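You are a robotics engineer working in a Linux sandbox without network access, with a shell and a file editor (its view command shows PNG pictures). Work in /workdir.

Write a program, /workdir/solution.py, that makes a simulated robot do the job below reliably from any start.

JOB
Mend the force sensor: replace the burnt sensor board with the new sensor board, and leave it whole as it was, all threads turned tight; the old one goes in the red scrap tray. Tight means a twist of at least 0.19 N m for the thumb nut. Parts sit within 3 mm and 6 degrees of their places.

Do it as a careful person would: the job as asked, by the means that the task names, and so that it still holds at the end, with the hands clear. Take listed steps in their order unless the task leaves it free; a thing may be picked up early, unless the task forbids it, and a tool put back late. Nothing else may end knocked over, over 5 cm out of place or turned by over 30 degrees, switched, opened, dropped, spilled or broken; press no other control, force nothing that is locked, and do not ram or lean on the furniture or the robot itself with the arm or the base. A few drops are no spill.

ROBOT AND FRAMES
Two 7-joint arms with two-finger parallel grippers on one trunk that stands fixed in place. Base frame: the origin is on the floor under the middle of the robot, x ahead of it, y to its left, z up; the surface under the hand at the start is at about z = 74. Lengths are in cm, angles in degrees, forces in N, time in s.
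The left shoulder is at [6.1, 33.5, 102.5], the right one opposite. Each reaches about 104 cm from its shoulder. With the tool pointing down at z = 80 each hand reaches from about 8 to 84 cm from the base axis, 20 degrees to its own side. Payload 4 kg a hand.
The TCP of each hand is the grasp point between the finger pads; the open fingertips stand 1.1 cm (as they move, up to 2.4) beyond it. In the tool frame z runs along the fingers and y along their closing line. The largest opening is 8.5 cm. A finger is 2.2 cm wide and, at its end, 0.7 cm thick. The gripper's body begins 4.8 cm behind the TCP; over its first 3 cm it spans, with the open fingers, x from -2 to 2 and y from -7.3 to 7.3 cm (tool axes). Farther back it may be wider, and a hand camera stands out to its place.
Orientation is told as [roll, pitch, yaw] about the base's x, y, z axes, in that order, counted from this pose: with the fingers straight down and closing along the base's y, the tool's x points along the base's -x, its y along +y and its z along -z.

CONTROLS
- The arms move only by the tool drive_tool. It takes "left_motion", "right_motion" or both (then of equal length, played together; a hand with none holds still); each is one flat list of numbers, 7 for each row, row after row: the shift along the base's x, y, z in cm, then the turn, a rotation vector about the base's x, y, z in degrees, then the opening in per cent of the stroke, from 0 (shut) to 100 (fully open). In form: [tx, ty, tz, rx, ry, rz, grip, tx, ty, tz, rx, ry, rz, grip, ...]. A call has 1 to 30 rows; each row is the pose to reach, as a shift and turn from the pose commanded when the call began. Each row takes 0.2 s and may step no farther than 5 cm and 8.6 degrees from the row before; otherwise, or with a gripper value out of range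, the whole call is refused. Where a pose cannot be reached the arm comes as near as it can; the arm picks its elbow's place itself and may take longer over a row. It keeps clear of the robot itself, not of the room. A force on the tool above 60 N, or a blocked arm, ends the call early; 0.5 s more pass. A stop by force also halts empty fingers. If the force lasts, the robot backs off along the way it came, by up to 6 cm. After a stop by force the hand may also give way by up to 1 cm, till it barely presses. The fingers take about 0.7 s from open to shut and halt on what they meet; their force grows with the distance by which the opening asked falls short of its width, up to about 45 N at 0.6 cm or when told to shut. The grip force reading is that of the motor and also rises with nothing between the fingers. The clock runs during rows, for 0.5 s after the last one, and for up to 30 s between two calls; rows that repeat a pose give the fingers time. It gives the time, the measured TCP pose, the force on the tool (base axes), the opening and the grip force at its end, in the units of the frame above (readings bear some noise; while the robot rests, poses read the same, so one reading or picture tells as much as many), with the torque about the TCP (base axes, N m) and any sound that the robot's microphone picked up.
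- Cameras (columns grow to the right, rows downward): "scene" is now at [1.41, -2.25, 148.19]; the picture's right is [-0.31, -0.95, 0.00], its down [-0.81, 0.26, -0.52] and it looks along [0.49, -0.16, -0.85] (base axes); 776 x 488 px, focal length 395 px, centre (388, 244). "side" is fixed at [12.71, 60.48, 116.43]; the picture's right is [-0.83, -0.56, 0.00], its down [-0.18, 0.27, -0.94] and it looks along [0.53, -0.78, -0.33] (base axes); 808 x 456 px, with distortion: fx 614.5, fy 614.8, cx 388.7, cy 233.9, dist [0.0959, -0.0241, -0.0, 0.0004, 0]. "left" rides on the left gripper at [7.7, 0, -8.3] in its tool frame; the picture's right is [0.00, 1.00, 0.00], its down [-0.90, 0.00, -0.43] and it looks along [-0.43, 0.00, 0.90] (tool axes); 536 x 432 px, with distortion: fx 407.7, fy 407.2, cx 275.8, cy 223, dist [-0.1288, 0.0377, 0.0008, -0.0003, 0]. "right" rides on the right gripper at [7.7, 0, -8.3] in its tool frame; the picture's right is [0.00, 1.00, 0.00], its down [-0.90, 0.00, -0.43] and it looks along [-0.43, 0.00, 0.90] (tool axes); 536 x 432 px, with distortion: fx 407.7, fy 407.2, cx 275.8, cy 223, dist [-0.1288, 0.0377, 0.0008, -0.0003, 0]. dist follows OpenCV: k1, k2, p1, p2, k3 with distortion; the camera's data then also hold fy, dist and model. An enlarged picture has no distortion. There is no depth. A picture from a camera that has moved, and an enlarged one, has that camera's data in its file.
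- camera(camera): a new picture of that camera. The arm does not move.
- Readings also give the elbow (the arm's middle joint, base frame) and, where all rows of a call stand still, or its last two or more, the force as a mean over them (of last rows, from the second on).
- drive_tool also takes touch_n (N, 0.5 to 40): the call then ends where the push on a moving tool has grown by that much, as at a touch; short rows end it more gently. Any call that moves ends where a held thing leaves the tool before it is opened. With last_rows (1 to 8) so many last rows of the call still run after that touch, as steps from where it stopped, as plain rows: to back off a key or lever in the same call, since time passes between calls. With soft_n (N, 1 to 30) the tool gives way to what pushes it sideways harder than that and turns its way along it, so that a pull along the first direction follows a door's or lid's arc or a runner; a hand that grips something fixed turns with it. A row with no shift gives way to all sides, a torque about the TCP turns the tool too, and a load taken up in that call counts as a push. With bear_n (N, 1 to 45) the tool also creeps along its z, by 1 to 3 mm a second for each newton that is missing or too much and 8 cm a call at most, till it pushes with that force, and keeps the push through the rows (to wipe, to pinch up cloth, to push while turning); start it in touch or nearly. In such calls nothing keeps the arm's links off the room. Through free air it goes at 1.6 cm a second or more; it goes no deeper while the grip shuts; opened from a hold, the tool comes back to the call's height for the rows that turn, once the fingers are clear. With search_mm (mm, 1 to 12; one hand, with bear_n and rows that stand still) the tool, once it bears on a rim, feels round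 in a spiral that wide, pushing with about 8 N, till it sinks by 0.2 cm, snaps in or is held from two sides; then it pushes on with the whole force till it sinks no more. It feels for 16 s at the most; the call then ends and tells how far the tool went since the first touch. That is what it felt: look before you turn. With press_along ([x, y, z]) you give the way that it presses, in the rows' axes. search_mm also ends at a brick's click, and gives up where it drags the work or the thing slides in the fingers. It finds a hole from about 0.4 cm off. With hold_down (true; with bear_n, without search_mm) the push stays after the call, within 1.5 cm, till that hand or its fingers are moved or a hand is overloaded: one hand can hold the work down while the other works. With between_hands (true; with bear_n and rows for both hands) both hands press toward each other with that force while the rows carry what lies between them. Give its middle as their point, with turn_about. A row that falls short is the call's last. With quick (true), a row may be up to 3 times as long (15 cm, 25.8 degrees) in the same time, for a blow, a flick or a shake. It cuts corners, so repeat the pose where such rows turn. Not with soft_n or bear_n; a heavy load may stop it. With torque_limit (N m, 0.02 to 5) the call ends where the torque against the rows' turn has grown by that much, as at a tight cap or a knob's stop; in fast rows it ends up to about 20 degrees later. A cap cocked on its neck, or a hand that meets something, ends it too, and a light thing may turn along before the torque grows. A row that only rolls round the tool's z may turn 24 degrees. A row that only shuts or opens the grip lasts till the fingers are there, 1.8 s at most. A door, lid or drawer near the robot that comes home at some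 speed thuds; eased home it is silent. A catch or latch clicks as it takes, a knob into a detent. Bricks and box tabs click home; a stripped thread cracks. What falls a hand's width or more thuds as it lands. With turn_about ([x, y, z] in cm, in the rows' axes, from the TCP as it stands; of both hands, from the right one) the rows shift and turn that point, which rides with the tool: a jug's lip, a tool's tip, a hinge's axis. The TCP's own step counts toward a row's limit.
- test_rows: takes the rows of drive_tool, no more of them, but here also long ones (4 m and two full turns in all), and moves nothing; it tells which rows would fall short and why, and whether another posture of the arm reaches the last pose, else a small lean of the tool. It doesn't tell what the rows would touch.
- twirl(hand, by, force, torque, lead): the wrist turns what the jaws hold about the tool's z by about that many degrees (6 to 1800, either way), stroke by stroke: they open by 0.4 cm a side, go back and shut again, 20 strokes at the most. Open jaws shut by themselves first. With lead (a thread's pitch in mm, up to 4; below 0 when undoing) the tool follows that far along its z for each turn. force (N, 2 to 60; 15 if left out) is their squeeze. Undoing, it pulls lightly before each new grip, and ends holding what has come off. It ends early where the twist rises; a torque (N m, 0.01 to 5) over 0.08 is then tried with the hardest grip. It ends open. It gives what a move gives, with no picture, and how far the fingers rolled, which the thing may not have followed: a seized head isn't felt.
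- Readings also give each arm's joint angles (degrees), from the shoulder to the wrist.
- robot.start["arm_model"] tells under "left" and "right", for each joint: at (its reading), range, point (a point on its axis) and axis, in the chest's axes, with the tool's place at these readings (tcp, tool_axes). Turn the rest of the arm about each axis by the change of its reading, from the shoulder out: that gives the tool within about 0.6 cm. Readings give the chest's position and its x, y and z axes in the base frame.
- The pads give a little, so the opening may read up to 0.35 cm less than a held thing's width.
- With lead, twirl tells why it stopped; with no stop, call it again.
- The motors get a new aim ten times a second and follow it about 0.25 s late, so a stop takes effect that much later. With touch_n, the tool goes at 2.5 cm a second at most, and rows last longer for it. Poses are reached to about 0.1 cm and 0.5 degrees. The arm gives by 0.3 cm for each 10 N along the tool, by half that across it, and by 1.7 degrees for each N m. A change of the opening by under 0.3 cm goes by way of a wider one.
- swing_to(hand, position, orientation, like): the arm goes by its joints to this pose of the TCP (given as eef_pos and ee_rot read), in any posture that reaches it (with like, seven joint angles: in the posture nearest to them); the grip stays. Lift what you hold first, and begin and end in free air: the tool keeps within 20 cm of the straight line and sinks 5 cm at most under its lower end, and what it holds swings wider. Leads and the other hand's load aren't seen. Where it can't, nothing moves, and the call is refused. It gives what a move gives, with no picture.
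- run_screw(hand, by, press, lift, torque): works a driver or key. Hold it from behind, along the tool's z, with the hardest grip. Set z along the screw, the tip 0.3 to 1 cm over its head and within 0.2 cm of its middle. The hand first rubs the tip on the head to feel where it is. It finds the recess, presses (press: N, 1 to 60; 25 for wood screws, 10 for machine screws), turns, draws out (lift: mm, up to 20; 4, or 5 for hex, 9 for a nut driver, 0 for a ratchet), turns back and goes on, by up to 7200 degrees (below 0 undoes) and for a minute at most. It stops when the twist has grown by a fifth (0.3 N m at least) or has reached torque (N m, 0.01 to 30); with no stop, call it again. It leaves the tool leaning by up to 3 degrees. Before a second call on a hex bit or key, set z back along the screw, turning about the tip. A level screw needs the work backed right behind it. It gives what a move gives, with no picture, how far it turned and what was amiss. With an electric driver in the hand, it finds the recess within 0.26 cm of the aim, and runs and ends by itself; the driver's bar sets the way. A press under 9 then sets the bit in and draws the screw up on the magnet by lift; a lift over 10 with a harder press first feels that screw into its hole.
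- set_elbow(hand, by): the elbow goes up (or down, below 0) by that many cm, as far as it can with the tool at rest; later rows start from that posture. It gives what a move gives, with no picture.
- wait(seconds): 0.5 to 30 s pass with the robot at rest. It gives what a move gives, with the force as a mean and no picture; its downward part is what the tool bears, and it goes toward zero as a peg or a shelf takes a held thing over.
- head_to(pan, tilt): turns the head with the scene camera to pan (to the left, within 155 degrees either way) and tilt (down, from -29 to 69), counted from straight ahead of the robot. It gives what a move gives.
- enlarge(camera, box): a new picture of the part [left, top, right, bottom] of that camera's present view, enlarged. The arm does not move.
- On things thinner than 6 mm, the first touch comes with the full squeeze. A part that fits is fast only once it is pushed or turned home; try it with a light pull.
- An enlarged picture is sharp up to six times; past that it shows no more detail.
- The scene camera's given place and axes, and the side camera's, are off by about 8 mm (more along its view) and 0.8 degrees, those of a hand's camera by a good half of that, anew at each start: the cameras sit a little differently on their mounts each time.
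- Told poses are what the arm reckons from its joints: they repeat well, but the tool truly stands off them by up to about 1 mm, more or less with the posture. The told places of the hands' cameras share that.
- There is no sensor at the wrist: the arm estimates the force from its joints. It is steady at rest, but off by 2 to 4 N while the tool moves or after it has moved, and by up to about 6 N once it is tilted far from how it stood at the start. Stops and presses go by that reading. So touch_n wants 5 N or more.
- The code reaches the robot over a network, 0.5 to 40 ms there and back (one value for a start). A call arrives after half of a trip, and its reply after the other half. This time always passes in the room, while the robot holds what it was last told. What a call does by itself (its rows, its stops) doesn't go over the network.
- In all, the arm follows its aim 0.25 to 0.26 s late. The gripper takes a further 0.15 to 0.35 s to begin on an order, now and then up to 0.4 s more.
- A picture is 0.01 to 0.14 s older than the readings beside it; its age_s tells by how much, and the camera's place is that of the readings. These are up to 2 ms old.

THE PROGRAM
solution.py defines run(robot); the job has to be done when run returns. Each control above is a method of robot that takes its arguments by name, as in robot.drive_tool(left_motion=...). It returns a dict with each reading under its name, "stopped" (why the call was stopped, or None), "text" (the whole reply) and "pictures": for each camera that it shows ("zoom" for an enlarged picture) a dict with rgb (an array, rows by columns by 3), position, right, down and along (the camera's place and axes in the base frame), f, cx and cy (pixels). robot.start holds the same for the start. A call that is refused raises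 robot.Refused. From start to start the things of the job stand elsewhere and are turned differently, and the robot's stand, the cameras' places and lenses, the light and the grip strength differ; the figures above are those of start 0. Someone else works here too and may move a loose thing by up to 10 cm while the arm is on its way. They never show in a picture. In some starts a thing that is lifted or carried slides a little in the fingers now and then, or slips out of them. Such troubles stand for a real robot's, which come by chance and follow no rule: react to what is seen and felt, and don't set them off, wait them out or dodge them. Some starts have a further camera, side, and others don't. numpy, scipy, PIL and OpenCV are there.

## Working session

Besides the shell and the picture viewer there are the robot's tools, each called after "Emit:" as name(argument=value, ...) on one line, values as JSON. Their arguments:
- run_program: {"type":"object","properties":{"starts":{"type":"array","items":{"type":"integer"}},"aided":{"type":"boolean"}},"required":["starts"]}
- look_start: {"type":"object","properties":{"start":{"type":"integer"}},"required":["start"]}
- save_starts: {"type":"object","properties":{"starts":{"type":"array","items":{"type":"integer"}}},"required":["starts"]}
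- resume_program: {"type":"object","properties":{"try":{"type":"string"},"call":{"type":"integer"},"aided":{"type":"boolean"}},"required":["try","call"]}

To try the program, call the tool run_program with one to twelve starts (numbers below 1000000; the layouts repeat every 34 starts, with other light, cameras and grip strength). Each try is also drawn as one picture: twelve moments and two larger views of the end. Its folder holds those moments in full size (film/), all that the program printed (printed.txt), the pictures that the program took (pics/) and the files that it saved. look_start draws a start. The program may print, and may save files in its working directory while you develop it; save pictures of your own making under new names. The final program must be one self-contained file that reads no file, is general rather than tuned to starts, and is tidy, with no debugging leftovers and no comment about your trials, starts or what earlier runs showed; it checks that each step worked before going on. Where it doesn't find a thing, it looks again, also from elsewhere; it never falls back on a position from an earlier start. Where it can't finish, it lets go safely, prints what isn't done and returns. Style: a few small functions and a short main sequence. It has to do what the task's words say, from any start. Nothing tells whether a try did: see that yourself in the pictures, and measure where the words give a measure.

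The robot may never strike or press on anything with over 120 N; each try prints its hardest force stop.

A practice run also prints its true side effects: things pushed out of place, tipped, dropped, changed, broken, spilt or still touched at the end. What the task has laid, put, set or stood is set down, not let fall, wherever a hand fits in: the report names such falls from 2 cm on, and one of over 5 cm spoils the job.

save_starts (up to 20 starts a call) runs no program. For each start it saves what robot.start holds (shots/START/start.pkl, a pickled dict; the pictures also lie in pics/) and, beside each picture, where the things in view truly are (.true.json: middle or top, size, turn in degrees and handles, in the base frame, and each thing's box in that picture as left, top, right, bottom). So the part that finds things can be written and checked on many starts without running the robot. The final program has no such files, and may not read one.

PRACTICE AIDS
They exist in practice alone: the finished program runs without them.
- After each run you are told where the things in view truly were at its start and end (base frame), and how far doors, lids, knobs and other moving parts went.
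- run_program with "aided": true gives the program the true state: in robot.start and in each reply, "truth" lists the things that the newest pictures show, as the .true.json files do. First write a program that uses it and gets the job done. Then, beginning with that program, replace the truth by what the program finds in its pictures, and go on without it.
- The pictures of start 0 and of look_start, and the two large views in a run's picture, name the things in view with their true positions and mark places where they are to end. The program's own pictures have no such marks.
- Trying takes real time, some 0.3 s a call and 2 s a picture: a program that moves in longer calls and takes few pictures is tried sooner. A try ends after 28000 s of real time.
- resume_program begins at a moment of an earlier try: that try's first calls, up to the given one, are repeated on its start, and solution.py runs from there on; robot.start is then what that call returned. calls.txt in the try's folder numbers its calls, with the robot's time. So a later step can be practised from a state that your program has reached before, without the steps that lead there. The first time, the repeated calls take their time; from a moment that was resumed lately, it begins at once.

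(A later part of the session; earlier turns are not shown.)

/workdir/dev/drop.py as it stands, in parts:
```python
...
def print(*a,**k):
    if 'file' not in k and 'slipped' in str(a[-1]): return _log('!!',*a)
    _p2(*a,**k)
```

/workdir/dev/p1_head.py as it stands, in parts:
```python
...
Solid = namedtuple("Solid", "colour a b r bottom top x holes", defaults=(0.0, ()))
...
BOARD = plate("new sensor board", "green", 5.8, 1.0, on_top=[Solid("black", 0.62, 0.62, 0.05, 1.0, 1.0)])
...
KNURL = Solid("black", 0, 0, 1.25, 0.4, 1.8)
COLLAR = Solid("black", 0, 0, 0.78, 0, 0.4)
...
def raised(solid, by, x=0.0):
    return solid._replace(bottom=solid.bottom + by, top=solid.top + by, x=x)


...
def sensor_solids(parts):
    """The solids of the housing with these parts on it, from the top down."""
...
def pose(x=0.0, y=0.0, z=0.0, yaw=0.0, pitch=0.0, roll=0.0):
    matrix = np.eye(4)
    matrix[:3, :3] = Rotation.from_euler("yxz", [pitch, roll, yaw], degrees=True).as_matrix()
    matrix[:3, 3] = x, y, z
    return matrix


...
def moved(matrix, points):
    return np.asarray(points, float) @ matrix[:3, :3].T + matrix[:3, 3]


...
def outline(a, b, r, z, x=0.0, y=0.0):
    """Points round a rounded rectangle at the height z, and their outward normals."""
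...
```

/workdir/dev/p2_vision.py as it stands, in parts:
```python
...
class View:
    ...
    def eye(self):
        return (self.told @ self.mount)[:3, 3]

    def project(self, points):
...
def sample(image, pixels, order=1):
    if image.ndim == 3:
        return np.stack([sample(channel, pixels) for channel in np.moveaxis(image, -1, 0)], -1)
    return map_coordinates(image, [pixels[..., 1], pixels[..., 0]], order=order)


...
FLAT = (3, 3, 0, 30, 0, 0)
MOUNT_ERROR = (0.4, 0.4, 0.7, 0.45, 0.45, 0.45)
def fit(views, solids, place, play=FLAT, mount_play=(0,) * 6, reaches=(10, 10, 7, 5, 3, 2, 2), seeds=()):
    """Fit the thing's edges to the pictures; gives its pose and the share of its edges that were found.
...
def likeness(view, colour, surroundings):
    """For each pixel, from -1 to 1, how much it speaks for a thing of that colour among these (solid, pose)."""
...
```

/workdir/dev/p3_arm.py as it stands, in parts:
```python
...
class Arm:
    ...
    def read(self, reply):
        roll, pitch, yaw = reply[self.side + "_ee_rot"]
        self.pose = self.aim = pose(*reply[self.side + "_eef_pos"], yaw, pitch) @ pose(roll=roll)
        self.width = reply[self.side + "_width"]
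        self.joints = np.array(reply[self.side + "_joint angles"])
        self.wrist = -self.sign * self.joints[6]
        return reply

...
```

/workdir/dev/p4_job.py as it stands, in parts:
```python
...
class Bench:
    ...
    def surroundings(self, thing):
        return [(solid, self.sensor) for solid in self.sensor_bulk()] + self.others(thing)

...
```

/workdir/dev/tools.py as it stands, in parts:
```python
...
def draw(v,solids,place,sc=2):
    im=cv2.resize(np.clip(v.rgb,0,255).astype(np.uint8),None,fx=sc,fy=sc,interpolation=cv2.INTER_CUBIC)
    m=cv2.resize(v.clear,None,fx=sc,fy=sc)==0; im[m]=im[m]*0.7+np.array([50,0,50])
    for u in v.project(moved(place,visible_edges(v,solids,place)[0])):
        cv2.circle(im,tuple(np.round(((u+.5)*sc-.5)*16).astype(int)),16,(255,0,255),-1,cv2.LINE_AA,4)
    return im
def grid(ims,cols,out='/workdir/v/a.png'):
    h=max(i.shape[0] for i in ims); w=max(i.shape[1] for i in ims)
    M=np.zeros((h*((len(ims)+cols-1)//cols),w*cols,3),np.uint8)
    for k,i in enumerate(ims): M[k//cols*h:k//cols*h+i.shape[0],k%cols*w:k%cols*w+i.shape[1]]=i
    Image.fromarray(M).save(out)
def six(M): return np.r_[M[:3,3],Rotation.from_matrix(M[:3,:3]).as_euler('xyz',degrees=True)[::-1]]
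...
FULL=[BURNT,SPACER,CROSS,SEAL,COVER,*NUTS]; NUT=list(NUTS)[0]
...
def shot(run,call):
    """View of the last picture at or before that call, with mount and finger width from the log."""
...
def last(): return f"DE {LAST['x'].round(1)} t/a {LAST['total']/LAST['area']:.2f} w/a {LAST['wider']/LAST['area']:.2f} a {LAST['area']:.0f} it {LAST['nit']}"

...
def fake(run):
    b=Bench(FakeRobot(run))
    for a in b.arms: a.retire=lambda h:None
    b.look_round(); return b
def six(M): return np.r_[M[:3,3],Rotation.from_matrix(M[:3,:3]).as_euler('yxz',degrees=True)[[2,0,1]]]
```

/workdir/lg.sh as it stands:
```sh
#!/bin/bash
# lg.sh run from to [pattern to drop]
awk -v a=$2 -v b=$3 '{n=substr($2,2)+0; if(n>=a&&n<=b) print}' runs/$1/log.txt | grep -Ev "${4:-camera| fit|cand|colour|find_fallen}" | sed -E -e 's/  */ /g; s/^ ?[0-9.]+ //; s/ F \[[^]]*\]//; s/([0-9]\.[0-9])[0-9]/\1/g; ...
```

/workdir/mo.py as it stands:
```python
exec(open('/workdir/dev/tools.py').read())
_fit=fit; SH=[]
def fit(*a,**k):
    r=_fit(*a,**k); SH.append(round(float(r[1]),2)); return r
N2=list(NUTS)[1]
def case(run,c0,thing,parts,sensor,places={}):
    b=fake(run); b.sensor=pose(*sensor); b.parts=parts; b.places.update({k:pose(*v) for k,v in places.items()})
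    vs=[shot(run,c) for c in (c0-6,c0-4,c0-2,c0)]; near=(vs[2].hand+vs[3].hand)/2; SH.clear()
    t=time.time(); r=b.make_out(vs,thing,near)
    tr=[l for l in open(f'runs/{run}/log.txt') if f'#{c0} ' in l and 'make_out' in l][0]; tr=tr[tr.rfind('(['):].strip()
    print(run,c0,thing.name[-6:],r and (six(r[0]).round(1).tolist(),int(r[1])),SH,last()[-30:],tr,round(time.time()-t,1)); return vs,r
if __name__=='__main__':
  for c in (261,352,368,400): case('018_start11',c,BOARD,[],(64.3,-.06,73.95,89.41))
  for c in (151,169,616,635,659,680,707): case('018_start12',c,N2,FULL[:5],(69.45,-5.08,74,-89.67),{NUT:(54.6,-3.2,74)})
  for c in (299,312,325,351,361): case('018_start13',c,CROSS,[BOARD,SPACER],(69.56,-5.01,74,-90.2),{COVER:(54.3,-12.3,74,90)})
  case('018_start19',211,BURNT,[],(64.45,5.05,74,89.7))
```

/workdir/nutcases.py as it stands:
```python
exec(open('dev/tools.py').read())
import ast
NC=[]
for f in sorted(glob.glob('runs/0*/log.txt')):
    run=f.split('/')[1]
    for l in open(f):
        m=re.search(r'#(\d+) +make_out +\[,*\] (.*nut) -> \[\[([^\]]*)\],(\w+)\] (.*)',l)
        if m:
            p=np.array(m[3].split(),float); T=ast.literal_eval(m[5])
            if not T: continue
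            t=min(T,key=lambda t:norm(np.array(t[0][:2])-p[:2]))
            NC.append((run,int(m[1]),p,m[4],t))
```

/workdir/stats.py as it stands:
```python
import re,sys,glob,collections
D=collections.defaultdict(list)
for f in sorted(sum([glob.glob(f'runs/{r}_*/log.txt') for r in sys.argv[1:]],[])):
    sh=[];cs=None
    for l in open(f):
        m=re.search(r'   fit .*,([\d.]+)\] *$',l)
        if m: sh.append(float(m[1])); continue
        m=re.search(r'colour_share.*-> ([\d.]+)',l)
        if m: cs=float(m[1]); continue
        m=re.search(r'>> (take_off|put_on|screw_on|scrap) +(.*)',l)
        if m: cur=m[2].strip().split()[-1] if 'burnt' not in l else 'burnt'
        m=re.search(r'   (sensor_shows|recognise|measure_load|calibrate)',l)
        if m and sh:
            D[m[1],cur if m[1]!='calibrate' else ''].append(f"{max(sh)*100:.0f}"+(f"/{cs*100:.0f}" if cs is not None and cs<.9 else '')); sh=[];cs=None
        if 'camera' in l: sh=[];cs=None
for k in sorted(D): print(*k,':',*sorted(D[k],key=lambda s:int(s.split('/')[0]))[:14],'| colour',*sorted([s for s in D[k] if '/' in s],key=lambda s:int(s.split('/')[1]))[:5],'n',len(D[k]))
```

```bash
cd /workdir && W=170 ./lg.sh 019_start12 9 19 'colour|cand' ; cat > t.py <<'E'
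exec(open('dev/tools.py').read())
S=pose(69.47,-5.07,74.01,-90.19)
for calls,parts in (((13,15,17,19),FULL),((94,96,98,100),FULL[:5]+FULL[6:])):
    vs=[shot('019_start12',c) for c in calls]; print([v.file[-12:] for v in vs])
    for v in vs:
        p,s=fit([v],sensor_solids(parts),S,(3,3,1,30,0,0)); print(six(p),s)
    p,s=fit(vs,sensor_solids(parts),S,FLAT,MOUNT_ERROR); print(six(p),s,six(vs[0].mount))
vs=[shot('019_start12',c) for c in (136,138,140,142)]
ims=[]
for z in (73.68,74):
  for v in vs:
    P=pose(44.6,-1.22,z); im=draw(v,[KNURL],P,4); u=v.project(moved(P,(0,0,1)))*4
    ims.append(cv2.getRectSubPix(im,(300,300),tuple(map(float,u))))
grid(ims,4)
E
python3 t.py
```

```text
#9 drive r 16 [35.9 -46.0 101.9] [-0.2 -0.1 -89.6] w 3.0 0.1 j [-3 107 114]
#10 drive l 16 [69.9 -5.9 93.3] [-8.5 5.1 89.7] w 8.5 0.0 j [-19 17 56]
#11 camera {'camera': 'left'}
#11 fit [] [ssss] [69.9 -5.6 74.0 90. 0. 0. ] -> [[69.8 -5.4 74.0 89.3 0. 0. ]0.9] 
#12 drive l 23 [69.6 -5.9 92.5] [-7.0 4.3 111.8] w 8.5 0.1 j [-14 2 36] left hand out of reach approached as far as the arm can: row 4 (row 4: joint 4 at its end (1 is at
#13 camera {'camera': 'left'}
#14 drive l 10 [69.6 -5.6 92.5] [-5.5 5.4 121.9] w 8.5 0.1 j [-7 2 26] left hand out of reach approached as far as the arm can: row 2 (row 2: joint 4 at its end (1 is at 
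#15 camera {'camera': 'left'}
#16 drive l 6 [66.3 -4.3 88.2] [-0.2 0.5 89.5] w 8.5 0.1 j [-11 17 57]
#17 camera {'camera': 'left'}
#18 drive l 2 [73.3 -4.4 88.2] [-10.1 5.7 88.9] w 8.5 0.2 j [-11 17 60]
#19 camera {'camera': 'left'}
#19 fit [] [ssss] [69.9 -5.3 74.0 89.3 0. 0. ] -> [[69.9 -5.2 74.0 89.1 0. 0. ]0.9] 
#19 fit [] [ssss] [69.9 -5.3 74.0 89.3 0. 0. ] -> [[69.9 -5.2 74.0 89.1 0. 0. ]0.9] 
#19 fit [] [ssss] [69.9 -5.6 74.0 89.3 0. 0. ] -> [[69.7 -5.4 74.0 89.5 0. 0. ]0.9] 
#19 fit [] [ssss] [69.9 -5.3 74.0 89.3 0. 0. ] -> [[69.8 -5.3 74.0 89.0 0. 0. ]0.9] 
#19 fit [] [ssss] [69.8 -5.4 74.0 89.3 0. 0. ] -> [[69.4 -5.1 74.0 90.1 0. 0. ]0.9] 
#19 calibrate left [ssss] [69.8 -5.4 74.0 89.3 0. 0. ] -> [69.4 -5.1 74.0 90.1 0. 0. ] [ 0.2 0.3 -0.0 -0.7 0.3 0.1]
['017_left.png', '019_left.png', '022_left.png', '024_left.png']
[ 69.436  -5.038  73.906 -90.264   0.      0.   ] 0.9321533923303835
[ 69.45   -5.055  73.886 -90.275   0.      0.   ] 0.9452887537993921
[ 69.479  -5.159  74.103 -89.583   0.      0.   ] 0.918848167539267
[ 69.43   -5.111  74.031 -90.287   0.      0.   ] 0.942652329749104
[ 69.468  -5.116  74.01  -89.763   0.      0.   ] 0.9284116331096197 [ 0.217  0.363 -0.018 -0.832  0.419  0.21 ]
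['119_left.png', '121_left.png', '123_left.png', '126_left.png']
[ 69.486  -5.01   73.893 -90.061   0.      0.   ] 0.951048951048951
[ 69.566  -5.187  73.795 -89.82    0.      0.   ] 0.8501362397820164
[ 69.66   -5.121  73.825 -90.29    0.      0.   ] 0.9346938775510204
[ 69.562  -5.125  73.761 -89.744   0.      0.   ] 0.9552238805970149
[ 69.488  -5.088  74.01  -90.015   0.      0.   ] 0.9302925989672978 [ 0.172  0.384  0.034 -0.555  0.606 -0.007]
```

View /workdir/v/a.png

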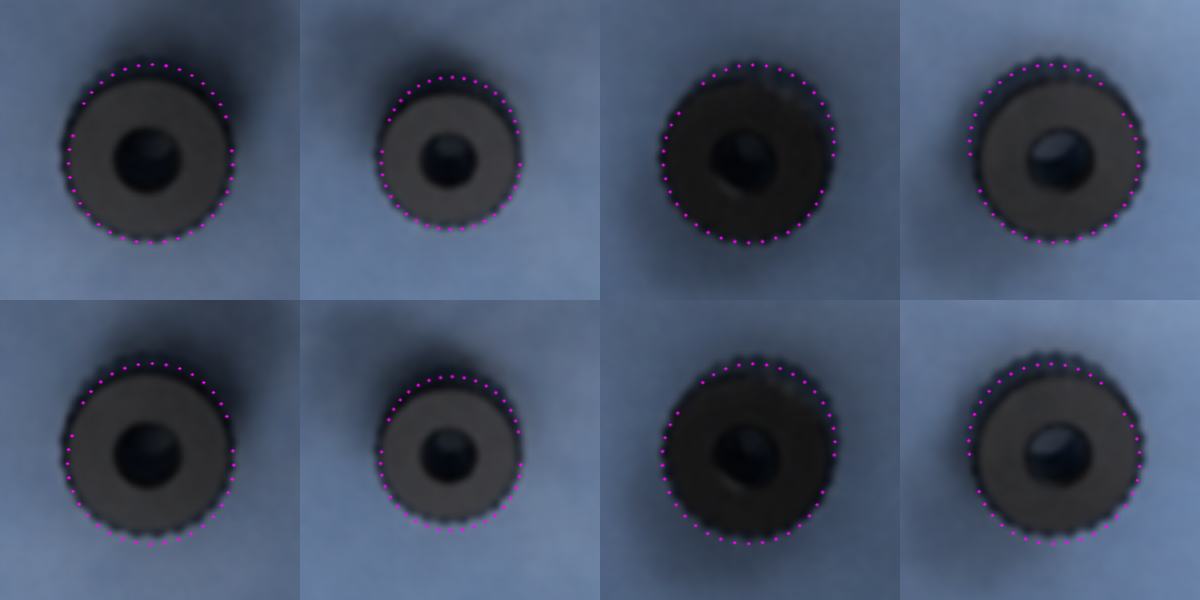

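```bash
cd /workdir && cat > t.py <<'E'
exec(open('nutcases.py').read())
def ring(v,P,r,z,side):
    pts,n=outline(0,0,r,z); eye=moved(inv(P),v.eye); e=eye[:2]/norm(eye[:2])
    a=np.linspace(-.9,.9,15)+np.arctan2(e[1],e[0])+side*np.pi
    return sample(v.rgb,v.project(moved(P,np.c_[r*np.cos(a),r*np.sin(a),0*a+z]))).mean()
for run,c,p,tip,t in NC:
    if t[2] not in (0,180) or norm(np.array(t[0][:2])-p[:2])>1 or (run=='019_start22' and c>500): continue
    vs=[shot(run,k) for k in (c-6,c-4,c-2,c)]; P=pose(*p)
    up=fit(vs,[raised(COLLAR,1.8)],P,(0.03,0.03,0.03,0,0,0),reaches=(3,2))[1]
    q,s=fit(vs,[Solid('x',0,0,.48,2,2)],P,(0.03,0.03,0.5,0,0,0),reaches=(4,3,2,2))
    prof=np.array([np.mean([ring(v,P,r,1.8,0) for v in vs]) for r in np.arange(.45,1.1,.075)])
    print(run[2:],c,t[2],p[2],round(up,2),'bore',round(q[2,3]-P[2,3],2),round(s,2),(100*prof/prof.max()).round().astype(int))
E
python3 t.py
```

```text
8_start12 635 180 73.63 0.36 bore 0.14 1.0 [ 86 100  99  84  69  74  86  92  93]
8_start12 680 180 73.63 0.38 bore 0.16 0.99 [ 89 100  99  84  73  79  91  97  98]
8_start12 707 0 73.98 0.0 bore -0.24 1.0 [ 52  71  90  97  99  99  99 100 100]
9_start12 100 180 73.2 0.42 bore 0.02 0.88 [ 73  93 100  91  76  74  86  96  98]
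9_start12 142 0 73.68 0.01 bore -0.38 0.98 [ 57  60  84  97  99  99  99  99 100]
9_start12 184 0 73.62 0.01 bore -0.2 0.84 [ 52  70  89  98  99  99  99 100 100]
9_start12 224 180 73.16 0.5 bore 0.14 0.94 [ 84  99 100  83  61  65  84  92  94]
9_start12 268 0 73.68 0.0 bore -0.42 0.9 [ 56  62  82  95  97  98  98  99 100]
9_start12 311 180 73.21 0.46 bore 0.02 0.92 [ 70  90 100  93  76  72  85  96  99]
9_start12 353 0 73.65 0.0 bore -0.39 0.9 [ 57  65  84  97 100 100 100 100 100]
9_start12 369 0 73.64 0.0 bore -0.41 0.9 [ 56  63  82  95  99  99  99 100 100]
9_start12 412 0 73.68 0.0 bore -0.41 0.9 [ 50  63  86  98  99  99  99  99 100]
9_start12 454 0 73.63 0.0 bore -0.28 0.92 [ 48  68  90  98  99  99  99  99 100]
9_start12 494 180 73.18 0.36 bore 0.08 0.9 [ 81  97 100  85  64  66  84  94  96]
9_start12 538 0 73.72 0.0 bore -0.45 0.86 [ 58  64  83  96  99  99  99  99 100]
9_start12 581 0 74.06 0.0 bore -0.27 1.0 [ 56  74  91  98  99  99  99 100 100]
9_start12 674 0 74.07 0.0 bore -0.28 1.0 [ 58  74  92  99 100  99  99 100 100]
9_start12 1087 0 74.06 0.0 bore -0.26 0.98 [ 51  71  89  97  98  99  99  99 100]
9_start18 120 0 73.94 0.0 bore -0.24 0.96 [ 58  75  91  98 100 100 100 100  97]
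9_start18 213 0 73.94 0.0 bore -0.24 0.96 [ 65  77  91  99 100 100  99  99  98]
9_start18 603 0 73.85 0.0 bore -0.27 0.86 [ 54  70  87  96  99  99 100 100  99]
9_start18 650 0 82.76 0.04 bore -0.19 0.95 [ 34  74  96  99  99 100 100 100 100]
9_start18 658 0 82.75 0.0 bore -0.13 0.69 [ 57  79  93  98  99  99  99 100 100]
9_start21 101 0 73.92 0.0 bore -0.29 0.96 [ 44  69  93  98  98  99  99 100 100]
9_start21 173 180 73.45 0.46 bore 0.14 0.99 [ 84 100 100  85  68  75  90  95  97]
9_start21 216 0 73.86 0.0 bore -0.25 0.98 [ 54  72  90  97  98  98  99  99 100]
9_start22 101 0 74.12 0.0 bore -0.29 1.0 [ 45  64  88  98  98  99  99  99 100]
9_start22 487 0 82.85 0.11 bore -0.19 1.0 [ 75  75  94  97  97  98  98  99 100]
9_start24 184 0 74.09 0.0 bore -0.28 1.0 [ 54  75  94  98  99  99  99 100 100]
9_start24 508 0 75.38 0.15 bore -0.11 0.69 [ 72  82  89  92  94  96  99 100  97]
9_start24 516 0 75.3 0.04 bore -0.3 0.98 [ 47  71  90  97  98  98  99  99 100]
9_start24 537 0 74.07 0.0 bore -0.31 0.94 [ 60  76  91  97  99  99 100 100  99]
```

```bash
cd /workdir && cat > t.py <<'E'
exec(open('mo.py').read().split("if __name__")[0])
for c in (479,487,495):
    vs,r=case('019_start22',c,NUT,[BOARD]+FULL[1:5],(64.4,-10.1,74,-90),{N2:(63,-23.3,74)}); print(last())
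b=fake('019_start22'); b.sensor=pose(64.4,-10.1,74,-90); b.parts=[BOARD]+FULL[1:5]
grid([cv2.resize(v.raw,None,fx=.6,fy=.6) for v in vs]+[cv2.resize(np.dstack(3*[(127+127*likeness(v,'black',b.surroundings(NUT))).astype(np.uint8)]),None,fx=.6,fy=.6) for v in vs],4)
E
python3 t.py
```

```text
019_start22 479 mb nut None [] /a 0.77 w/a 0.84 a 11904 it 28 ([63.0, -23.3, 74.9], 3.0, 0)] 0.4
DE [ 64.6  -6.6  84.2  10.2 -19.    0. ] t/a 0.77 w/a 0.84 a 11904 it 28
019_start22 487 mb nut ([64.4, -6.4, 82.8, -0.5, 0.0, 0.0], 0) [0.94] /a 0.80 w/a 0.55 a 11916 it 28 ([63.0, -23.3, 74.9], 3.0, 0)] 0.5
DE [64.5 -6.5 83.9 -0.5 -8.1  0. ] t/a 0.80 w/a 0.55 a 11916 it 28
019_start22 495 mb nut None [] /a 0.76 w/a 0.81 a 11940 it 29 ([63.0, -23.3, 74.9], 3.0, 0)] 0.5
DE [ 64.6  -6.6  84.2  10.9 -19.1   0. ] t/a 0.76 w/a 0.81 a 11940 it 29
```

View /workdir/v/a.png

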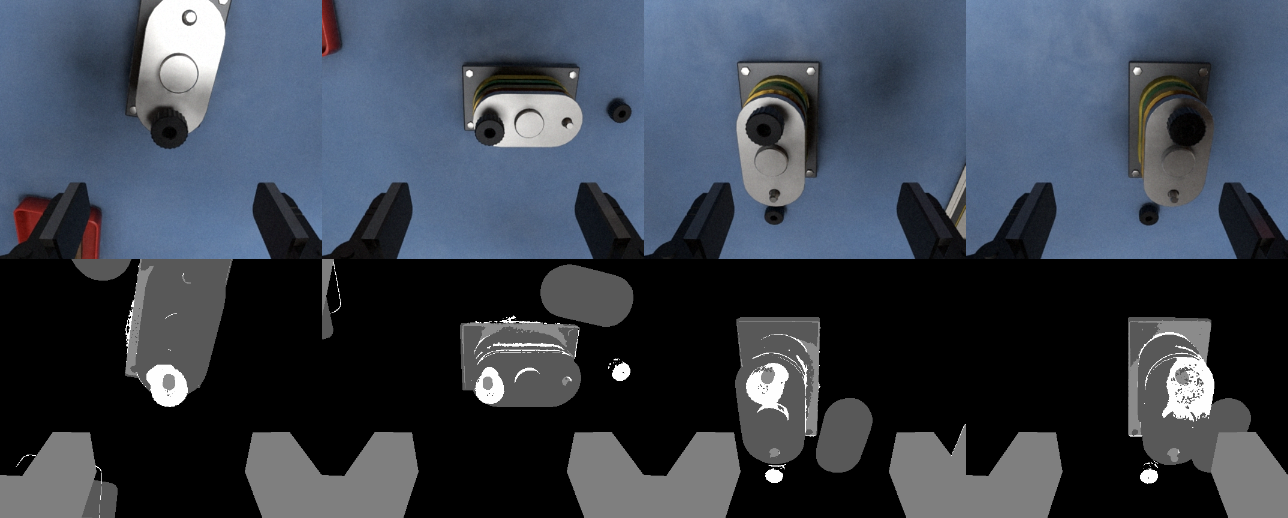

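```bash
cd /workdir && python3 - <<'E'
import re,glob
for f in sorted(glob.glob('runs/019*/log.txt')):
    sh=[];out=[]
    for l in open(f):
        m=re.search(r'   fit .*,([\d.]+)\] *$',l)
        if m: sh.append(float(m[1]))
        elif 'make_out' in l and sh:
            m=re.search(r'#(\d+) +make_out +\[,*\] .*(...) -> (None|\[\[([^\]]*)\],(\w+)\])',l)
            out.append(f"{m[2]}{'' if m[3]!='None' else 'X'}{m[5] or ''}{'T' if m[4] and float(m[4].split()[0])>75 else ''}:{max(sh)*100:.0f}")
        elif 'camera' in l: sh=[]
    print(f[5:16],*sorted(set(out)))
E
```

```text
019_start12 ard0:88 ard0:91 ard0:99 ard2:93 ard2:95 ard2:96 ate0:96 nut0:94 nut0:95 nut0:98 nut1:83 nut1:85 nut1:87 nut1:88 nut1:89 nut1:90 nut1:92 nut1:94 nut1:96 nut2:85 nut2:86 nut2:87 nut2:88 nut2:90 nut2:92 oss0:93
019_start16 ard0:100 ard0:88 ard2:100 ard2:93 ard2:94 ard2:96 ard2:97 ard2:98 ard2:99 ate0:97 ate2:93
019_start18 ard0:100 ard0:97 ard0:98 ard2:84 ard2:93 ate0:89 ate0:98 ate2:82 ate2:86 nut0:76 nut0:92 nut0:93 nut0:94 nut0:95 nut1:80 nut1:81
019_start20 ard0:100 ard0:74 ard0:97 ard0:98 ard0:99 ard2:99 ard2T:98 ate0:97 eal0:54 eal0:67 eal0:76 eal0:85 eal0:86 eal0:87 eal0:88 eal0:89 eal0:90 eal0:92 eal0:94 eal0:96 eal0:98 oss0:86 oss0:90 oss0:91 oss0:92 oss0:93
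019_start21 ame0:75 ame0:83 ame0:86 ame0:87 ame0:92 ameX:30 ate0:97 nut0:97 nut1:95 nut2:100 oss0:91
019_start22 ame0:90 ard0:100 ard0:99 eal0:95 eal0:98 nut0:92 nut0:93 nut0:94 nut0:95 nut0:97 nut0T:47 nut0T:50 nut0T:52
019_start24 ame0:91 ard0:100 ard0:93 ard0:99 eal0:89 nut0:62 nut0:97 nut1:47 nut1:83 nutX:36
019_start8/
```

```bash
cd /workdir && W=170 ./lg.sh 019_start21 245 420 'camera| fit|cand|colour|find_fallen|drive . [0-9]+ \[|swing|wait|recover|set_right' | head -50
```

```text
#245 drive r 9 {'touch_n': 6} [58.2 -29.5 76.1] [-0.1 0.0 -89.5] w 5.2 38.0 j [-13 90 76] TOUCH
#246 drive r 1 [58.2 -29.5 76.1] [-0.1 0.0 -89.5] w 6.0 0.1 j [-13 90 76]
#247 drive r 1 [58.2 -29.5 79.6] [0.0 0.0 -89.6] w 6.0 0.0 j [-14 89 76]
#247 >> take_off cross
#248 drive r 11 [64.4 -1.0 88.1] [0.1 -0.1 -90.1] w 6.0 0.0 j [-14 42 56]
#249 sensor_shows [burnt bspacer framecross] -> True 
#249 >> take cross [ 64.5 -0.0 78.9 -89.7 0. 0. ] G(0.0 [ 64.5 -0.0 81.1 -89.7 0. 0. ] 7.0)
#250 drive r 2 [64.5 -0.0 83.1] [0.1 0.0 -90.1] w 7.0 0.1 j [-13 44 55]
#251 drive r 7 {'touch_n': 8} [64.5 -0.0 81.0] [0.1 0.0 -90.1] w 7.0 0.0 j [-13 46 55]
#252 drive r 1 [64.5 -0.0 81.1] [0.0 0.0 -90.1] w 5.7 39.1 j [-13 45 55]
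#253 drive r 10 {'touch_n': 20} [64.5 -0.0 85.9] [0.1 0.0 -90.1] w 5.7 38.7 j [-14 42 56]
#253 >> park 
#253 >> set_down [ 47.7 -24.8 73.9 -89.7 0. 0. ]
#253 DROP cross [-0.0 -0. 14.3 -0.1 -0. 0.0]
#254 drive r 4 [56.6 -0.0 88.3] [0.3 0.0 -90.1] w 7.0 0.0 j [-14 64 50]
#255 drive r 1 [56.6 -0.0 88.2] [0.1 0.0 -90.1] w 0.0 31.5 j [-14 64 50]
#255 !! Setback: the cross slipped out of the fingers
#257 drive r 14 [36.0 -46.0 102.0] [0.1 0.0 -90.1] w 0.0 31.6 j [-6 106 113]
#257 >> take_off cross
#259 drive r 21 [58.0 3.4 91.1] [0.0 0.2 100.1] w 8.5 0.1 j [30 52 -103]
#261 drive r 10 [59.1 2.5 95.2] [0.0 0.0 -179.5] w 8.5 0.1 j [13 44 -28]
#263 drive r 11 [61.6 1.5 91.1] [0.0 -0.1 -89.5] w 8.5 0.0 j [-3 43 58]
#265 drive r 2 [54.7 1.4 91.2] [0.2 -0.1 -89.7] w 8.5 0.0 j [-4 63 53]
#266 make_out [] cross -> [[ 58.0 2.2 74.5 86.2 -0.6 -11.3]0] [([57.9 2.3 75.3] -94.0 167)]
#266 >> drag_clear cross
#267 drive r 13 [57.3 2.2 88.2] [-0.1 12.0 179.2] w 4.0 0.0 j [23 74 -30]
#268 drive r 24 {'touch_n': 6} [57.3 2.2 78.0] [-0.1 12.1 179.5] w 4.0 0.1 j [20 79 -29] TOUCH
#269 drive r 10 {'touch_n': 6} [57.3 2.2 77.9] [-0.1 12.0 179.5] w 4.0 0.0 j [20 79 -29] TOUCH
#270 drive r 29 {'bear_n': 8} [53.9 2.3 77.2] [0.0 12.7 179.5] w 4.0 1.2 j [21 86 -31]
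#271 drive r 3 [53.5 2.1 87.7] [-0.1 12.1 179.5] w 4.0 0.2 j [23 82 -32]
#272 drive r 15 [36.0 -45.9 101.9] [0.2 -0.3 -90.1] w 4.0 0.0 j [15 108 115]
#274 drive l 21 [57.4 1.8 91.3] [0.0 -0.2 -99.8] w 8.5 0.2 j [26 63 -99]
#276 drive l 10 [58.5 2.8 95.2] [-0.2 0.2 -179.8] w 8.5 0.1 j [8 57 -27]
#278 drive l 11 [54.0 3.7 91.1] [0.1 -0.1 90.3] w 8.5 0.0 j [-14 72 51]
#280 drive l 2 [61.0 3.7 91.2] [0.1 -0.1 90.4] w 8.5 0.0 j [-14 54 56]
#281 make_out [] cross -> [[ 57.4 2.4 74.5 88.3 -0.3 -11.5 ]0] [([57.4 2.5 75.2] -92.0 168)]
#281 >> drag_clear cross
#282 drive l 13 [56.7 2.4 88.2] [0.3 12.3 -179.6] w 4.0 0.1 j [13 82 -32]
#283 drive l 24 {'touch_n': 6} [56.7 2.5 77.9] [0.2 12.2 -179.7] w 4.0 0.4 j [12 87 -32] TOUCH
#284 drive l 9 {'touch_n': 6} [56.7 2.4 77.9] [0.0 12.0 -179.7] w 4.0 0.0 j [12 87 -32] TOUCH
#285 drive l 28 {'bear_n': 8} [53.3 2.4 77.6] [0.1 12.5 -179.7] w 4.0 0.6 j [13 93 -34]
#286 drive l 3 [52.9 2.4 87.5] [-0.1 12.0 -179.7] w 4.0 0.1 j [14 89 -34]
#287 drive l 14 [35.9 45.9 102.0] [0.2 -0.1 90.0] w 4.0 0.1 j [-14 106 112]
#289 drive l 21 [54.1 1.5 91.3] [-0.1 0.1 -99.9] w 8.5 0.1 j [24 70 -101]
#291 drive l 10 [55.2 2.5 95.2] [0.1 0.0 -179.6] w 8.5 0.0 j [5 64 -30]
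#293 drive l 11 [50.7 3.5 91.2] [-0.1 -0.2 90.1] w 8.5 0.1 j [-16 79 48]
#295 drive l 2 [57.7 3.5 91.1] [0.0 -0.2 90.3] w 8.5 0.0 j [-15 63 53]
#296 make_out [] cross -> [[54.0 2.5 73.8 89.0 0.1 0.3]0] [([54.2 2.5 74.6] -91.0 180)]
#296 >> take_off spacer frame
#297 drive l 13 [35.9 45.9 101.9] [0.0 0.2 90.2] w 8.5 0.0 j [-7 107 113]
```

```bash
cd /workdir && grep -c best_fit dev/p*.py && grep -n "def coordinates" -A6 dev/p3_arm.py && W=170 ./lg.sh 019_start21 305 480 'camera| fit|cand|colour|find_fallen|drive . [0-9]+ \[|swing|wait|recover|set_right' | head -40
```

```text
dev/p1_head.py:0
dev/p2_vision.py:1
dev/p3_arm.py:1
dev/p4_job.py:2
76:    def coordinates(self, hand):
77-        """The arguments of pose(), with a yaw that has its break where the wrist's range ends."""
78-        pitch, roll, _ = Rotation.from_matrix(hand[:3, :3]).as_euler("yxz", degrees=True)
79-        wrist = self.wrist_angle(hand)
80-        return np.array([*hand[:3, 3], wrist + (yaw_of(hand) - wrist) % 360, pitch, roll])
81-
82-    def go(self, *targets, step=4.0, **options):
#305 drive r 1 [53.9 0.0 82.8] [0.0 0.1 -89.6] w 0.0 29.1 j [4 74 58]
#305 !! Setback: the spacer frame slipped out of the fingers
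#307 drive r 3 [53.9 -0.0 88.2] [0.0 0.1 -89.6] w 0.0 29.1 j [3 70 58]
#308 drive r 13 [36.1 -45.9 101.9] [0.1 -0.3 -89.9] w 0.0 29.4 j [15 107 115]
#308 >> take_off spacer frame
#310 drive r 21 [57.6 1.0 91.2] [0.0 0.0 100.5] w 8.5 0.0 j [33 57 -98]
#312 drive r 10 [58.9 0.0 95.3] [0.2 0.1 -179.7] w 8.5 0.2 j [16 50 -26]
#314 drive r 11 [61.3 -0.9 91.2] [0.1 -0.1 -89.5] w 8.5 0.0 j [-2 49 60]
#316 drive r 2 [54.3 -0.9 91.2] [0.2 -0.1 -89.6] w 8.5 0.0 j [-3 68 55]
#317 make_out [] spacer frame -> [[ 57.5 -0.0 74.8 -92. 0.2 -13.1 ]0] [([57.6 0.0 75.5] -91.0 23)]
#317 >> drag_clear spacer frame
#318 drive r 13 [58.2 -0.1 88.2] [0.0 -11.9 176.9] w 3.4 0.0 j [15 41 -26]
#319 drive r 24 {'touch_n': 6} [58.2 -0.1 78.2] [0.0 -12.0 177.0] w 3.4 0.0 j [14 48 -24] TOUCH
#320 drive r 11 {'touch_n': 6} [58.2 -0.0 78.2] [-0.3 -12.0 177.2] w 3.4 0.1 j [14 48 -24] TOUCH
#321 drive r 28 {'bear_n': 8} [61.0 0.2 77.6] [-0.5 -12.7 177.9] w 3.4 0.1 j [14 35 -24]
#322 drive r 3 [61.9 -0.3 87.5] [-0.2 -11.9 177.1] w 3.4 0.1 j [14 25 -27]
#323 drive r 15 [36.0 -45.9 102.0] [0.4 0.0 -89.6] w 3.4 0.1 j [-13 107 113]
#325 drive r 21 [58.7 1.0 91.2] [0.2 -0.1 100.6] w 8.4 0.0 j [28 54 -101]
#327 drive r 10 [59.8 0.1 95.2] [0.0 -0.1 -179.4] w 8.4 0.0 j [11 47 -27]
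#329 drive r 11 [62.2 -0.9 91.2] [0.1 -0.3 -89.4] w 8.4 0.2 j [-8 46 58]
#331 drive r 2 [55.3 -0.9 91.2] [0.4 -0.2 -89.7] w 8.4 0.0 j [-7 66 54]
#332 make_out [] spacer frame -> [[ 57.5 0.0 74.8 -89.6 0.6 -16.7]0] [([57.7 0.1 75.5] -90.0 21)]
#332 >> drag_clear spacer frame
#333 drive r 13 [58.3 0.0 88.1] [-0.1 -11.9 177.8] w 3.4 0.0 j [10 41 -27]
#334 drive r 24 {'touch_n': 6} [58.4 0.0 78.2] [-0.2 -11.9 178.0] w 3.4 0.1 j [9 47 -26] TOUCH
#335 drive r 11 {'touch_n': 6} [58.3 0.1 78.2] [-0.2 -11.9 178.0] w 3.4 0.0 j [9 47 -26] TOUCH
#336 drive r 29 {'bear_n': 8} [60.9 0.4 77.4] [0.2 -13.6 178.1] w 3.4 0.8 j [9 32 -26]
#337 drive r 3 [62.0 -0.1 87.6] [0.1 -12.1 178.0] w 3.4 0.0 j [9 22 -28]
#338 drive r 15 [36.0 -45.9 102.0] [-0.1 0.2 -89.9] w 3.4 0.1 j [-23 106 111]
#340 drive r 21 [59.7 1.4 91.1] [0.1 -0.1 100.5] w 8.5 0.0 j [24 50 -102]
#342 drive r 10 [61.0 0.3 95.2] [0.1 0.0 -179.3] w 8.5 0.1 j [8 43 -28]
#344 drive r 11 [63.5 -0.6 91.2] [-0.1 -0.1 -89.5] w 8.5 0.0 j [-9 40 58]
#346 drive r 2 [56.4 -0.6 91.2] [0.1 -0.1 -89.6] w 8.5 0.0 j [-8 62 54]
#347 make_out [] spacer frame -> [[ 58.4 0.1 74.5 -91.9 0.3 -10.9]0] [([58.6 0.3 75.2] -92.0 17)]
#347 >> drag_clear spacer frame
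#348 drive r 13 [59.2 0.2 88.2] [-0.1 -12.2 176.3] w 3.3 0.1 j [8 36 -30]
#349 drive r 24 {'touch_n': 6} [59.2 0.1 77.9] [-0.1 -12.3 176.4] w 3.3 0.2 j [7 44 -28] TOUCH
#350 drive r 9 {'touch_n': 6} [59.1 0.1 78.0] [-0.1 -11.8 176.5] w 3.3 0.2 j [7 45 -28] TOUCH
#351 drive r 28 {'bear_n': 8} [61.8 0.5 77.4] [-0.3 -13.1 177.1] w 3.3 0.0 j [7 29 -28]
#352 drive r 3 [62.8 -0.0 87.6] [-0.1 -11.7 176.5] w 3.3 0.1 j [7 17 -30]
```

```bash
cd /workdir && python3 stats.py 018 019 | cut -c1-150; cat > t.py <<'E'
exec(open('dev/tools.py').read())
import ast
ims=[]
for run,c in (('019_start20',212),('019_start20',368),('018_start13',312),('019_start21',296)):
    l=[l for l in open(f'runs/{run}/log.txt') if f'#{c} ' in l and 'make_out' in l][0]
    t=ast.literal_eval(l[l.rfind('[(['):])[0]; P=pose(*t[0],t[1])
    for k in (c-6,c-4,c-2,c):
        v=shot(run,k); g=np.dstack(np.meshgrid(np.arange(-2.5,2.5,.02),np.arange(-2.5,2.5,.02),[.6]))
        ims.append((255*(sample(v.raw.astype(float),v.project(moved(P,g)))/255)**.7).astype(np.uint8))
grid(ims,4)
E
python3 t.py
```

```text
calibrate  : 85 87 87 88 89 89 89 90 90 90 91 91 91 91 | colour n 33
measure_load board : 85 86 87 90 91 93 93 94 95 95 95 96 96 96 | colour n 17
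measure_load cross : 73 75 76 76 78 79 79 79 79 80 80 80 81 81 | colour n 17
measure_load frame : 68 69 69 70 73 74 74 76 77 77 78 79 79 80 | colour n 17
measure_load nut : 48 52 52 52 56 60 64 68 72 72 72 72 72 72 | colour n 22
measure_load plate : 52 64 72 72 74 74 74 74 76 76 76 78 78 78 | colour n 23
measure_load seal : 59 67 67 67 71 74 74 75 75 76 77 77 77 77 | colour n 57
recognise board : 34 35 41 42 43 43 44 45 45 46 46 46 46 46 | colour 68/74 98/83 n 109
recognise burnt : 57 57 59 62/75 69/89 69 70 70 70/84 72 73 74 75 76 | colour 62/75 70/84 95/88 69/89 n 120
recognise cross : 76 79 79 81 81 81 82 82 83 83 84 84 85 85 | colour 86/85 91/88 n 42
recognise frame : 57 62 69 70 76 76 76 77 78 79 80 81 82 82 | colour 86/81 90/87 89/88 n 45
recognise nut : 31 36 53 58 61 61 64 67 67 67 69 69 69 75 | colour n 47
recognise plate : 0 31 61 64 67/89 67 69 72 74 78 79/78 81 81 81 | colour 86/74 79/78 85/78 83/79 90/83 n 68
recognise seal : 61 75 76 78 78 80 80 80 81 81 81 83 83 83 | colour n 64
sensor_shows board : 26/76 75/0 81/38 82/0 90 90/0 90/0 90/0 91 91 91/0 91/0 91/0 91/0 | colour 75/0 93/0 95/0 90/0 92/0 n 52
sensor_shows burnt : 23/26 23/26 23/25 24/26 24/25 24/25 24/25 25/25 25/26 26/26 87 87 88 89 | colour 24/25 25/25 24/25 24/25 23/25 n 27
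sensor_shows cross : 76/84 84 85 85 86/86 86/81 86/4 86 86 86 87/85 87/2 87 87 | colour 87/2 86/4 90/78 89/78 87/80 n 37
sensor_shows frame : 81 82/87 82 83/85 83 84 85 85 85 85/89 85/89 86 86 86 | colour 97/0 93/0 88/77 91/79 89/81 n 37
sensor_shows nut : 87 88 89 89 89 89 89 89 89 90 90 90 90 91 | colour n 60
sensor_shows plate : 0/0 0/0 12/0 12/0 24/0 32/0 32/0 40/0 40/0 44/0 86 88/0 88/0 89 | colour 0/0 0/0 12/0 12/0 24/0 n 48
sensor_shows seal : 14/0 17/0 17/0 18/0 18/0 21/0 22/0 22/0 80/0 81/0 82 85/0 86/0 87 | colour 80/0 81/0 22/0 18/0 22/0 n 46
```

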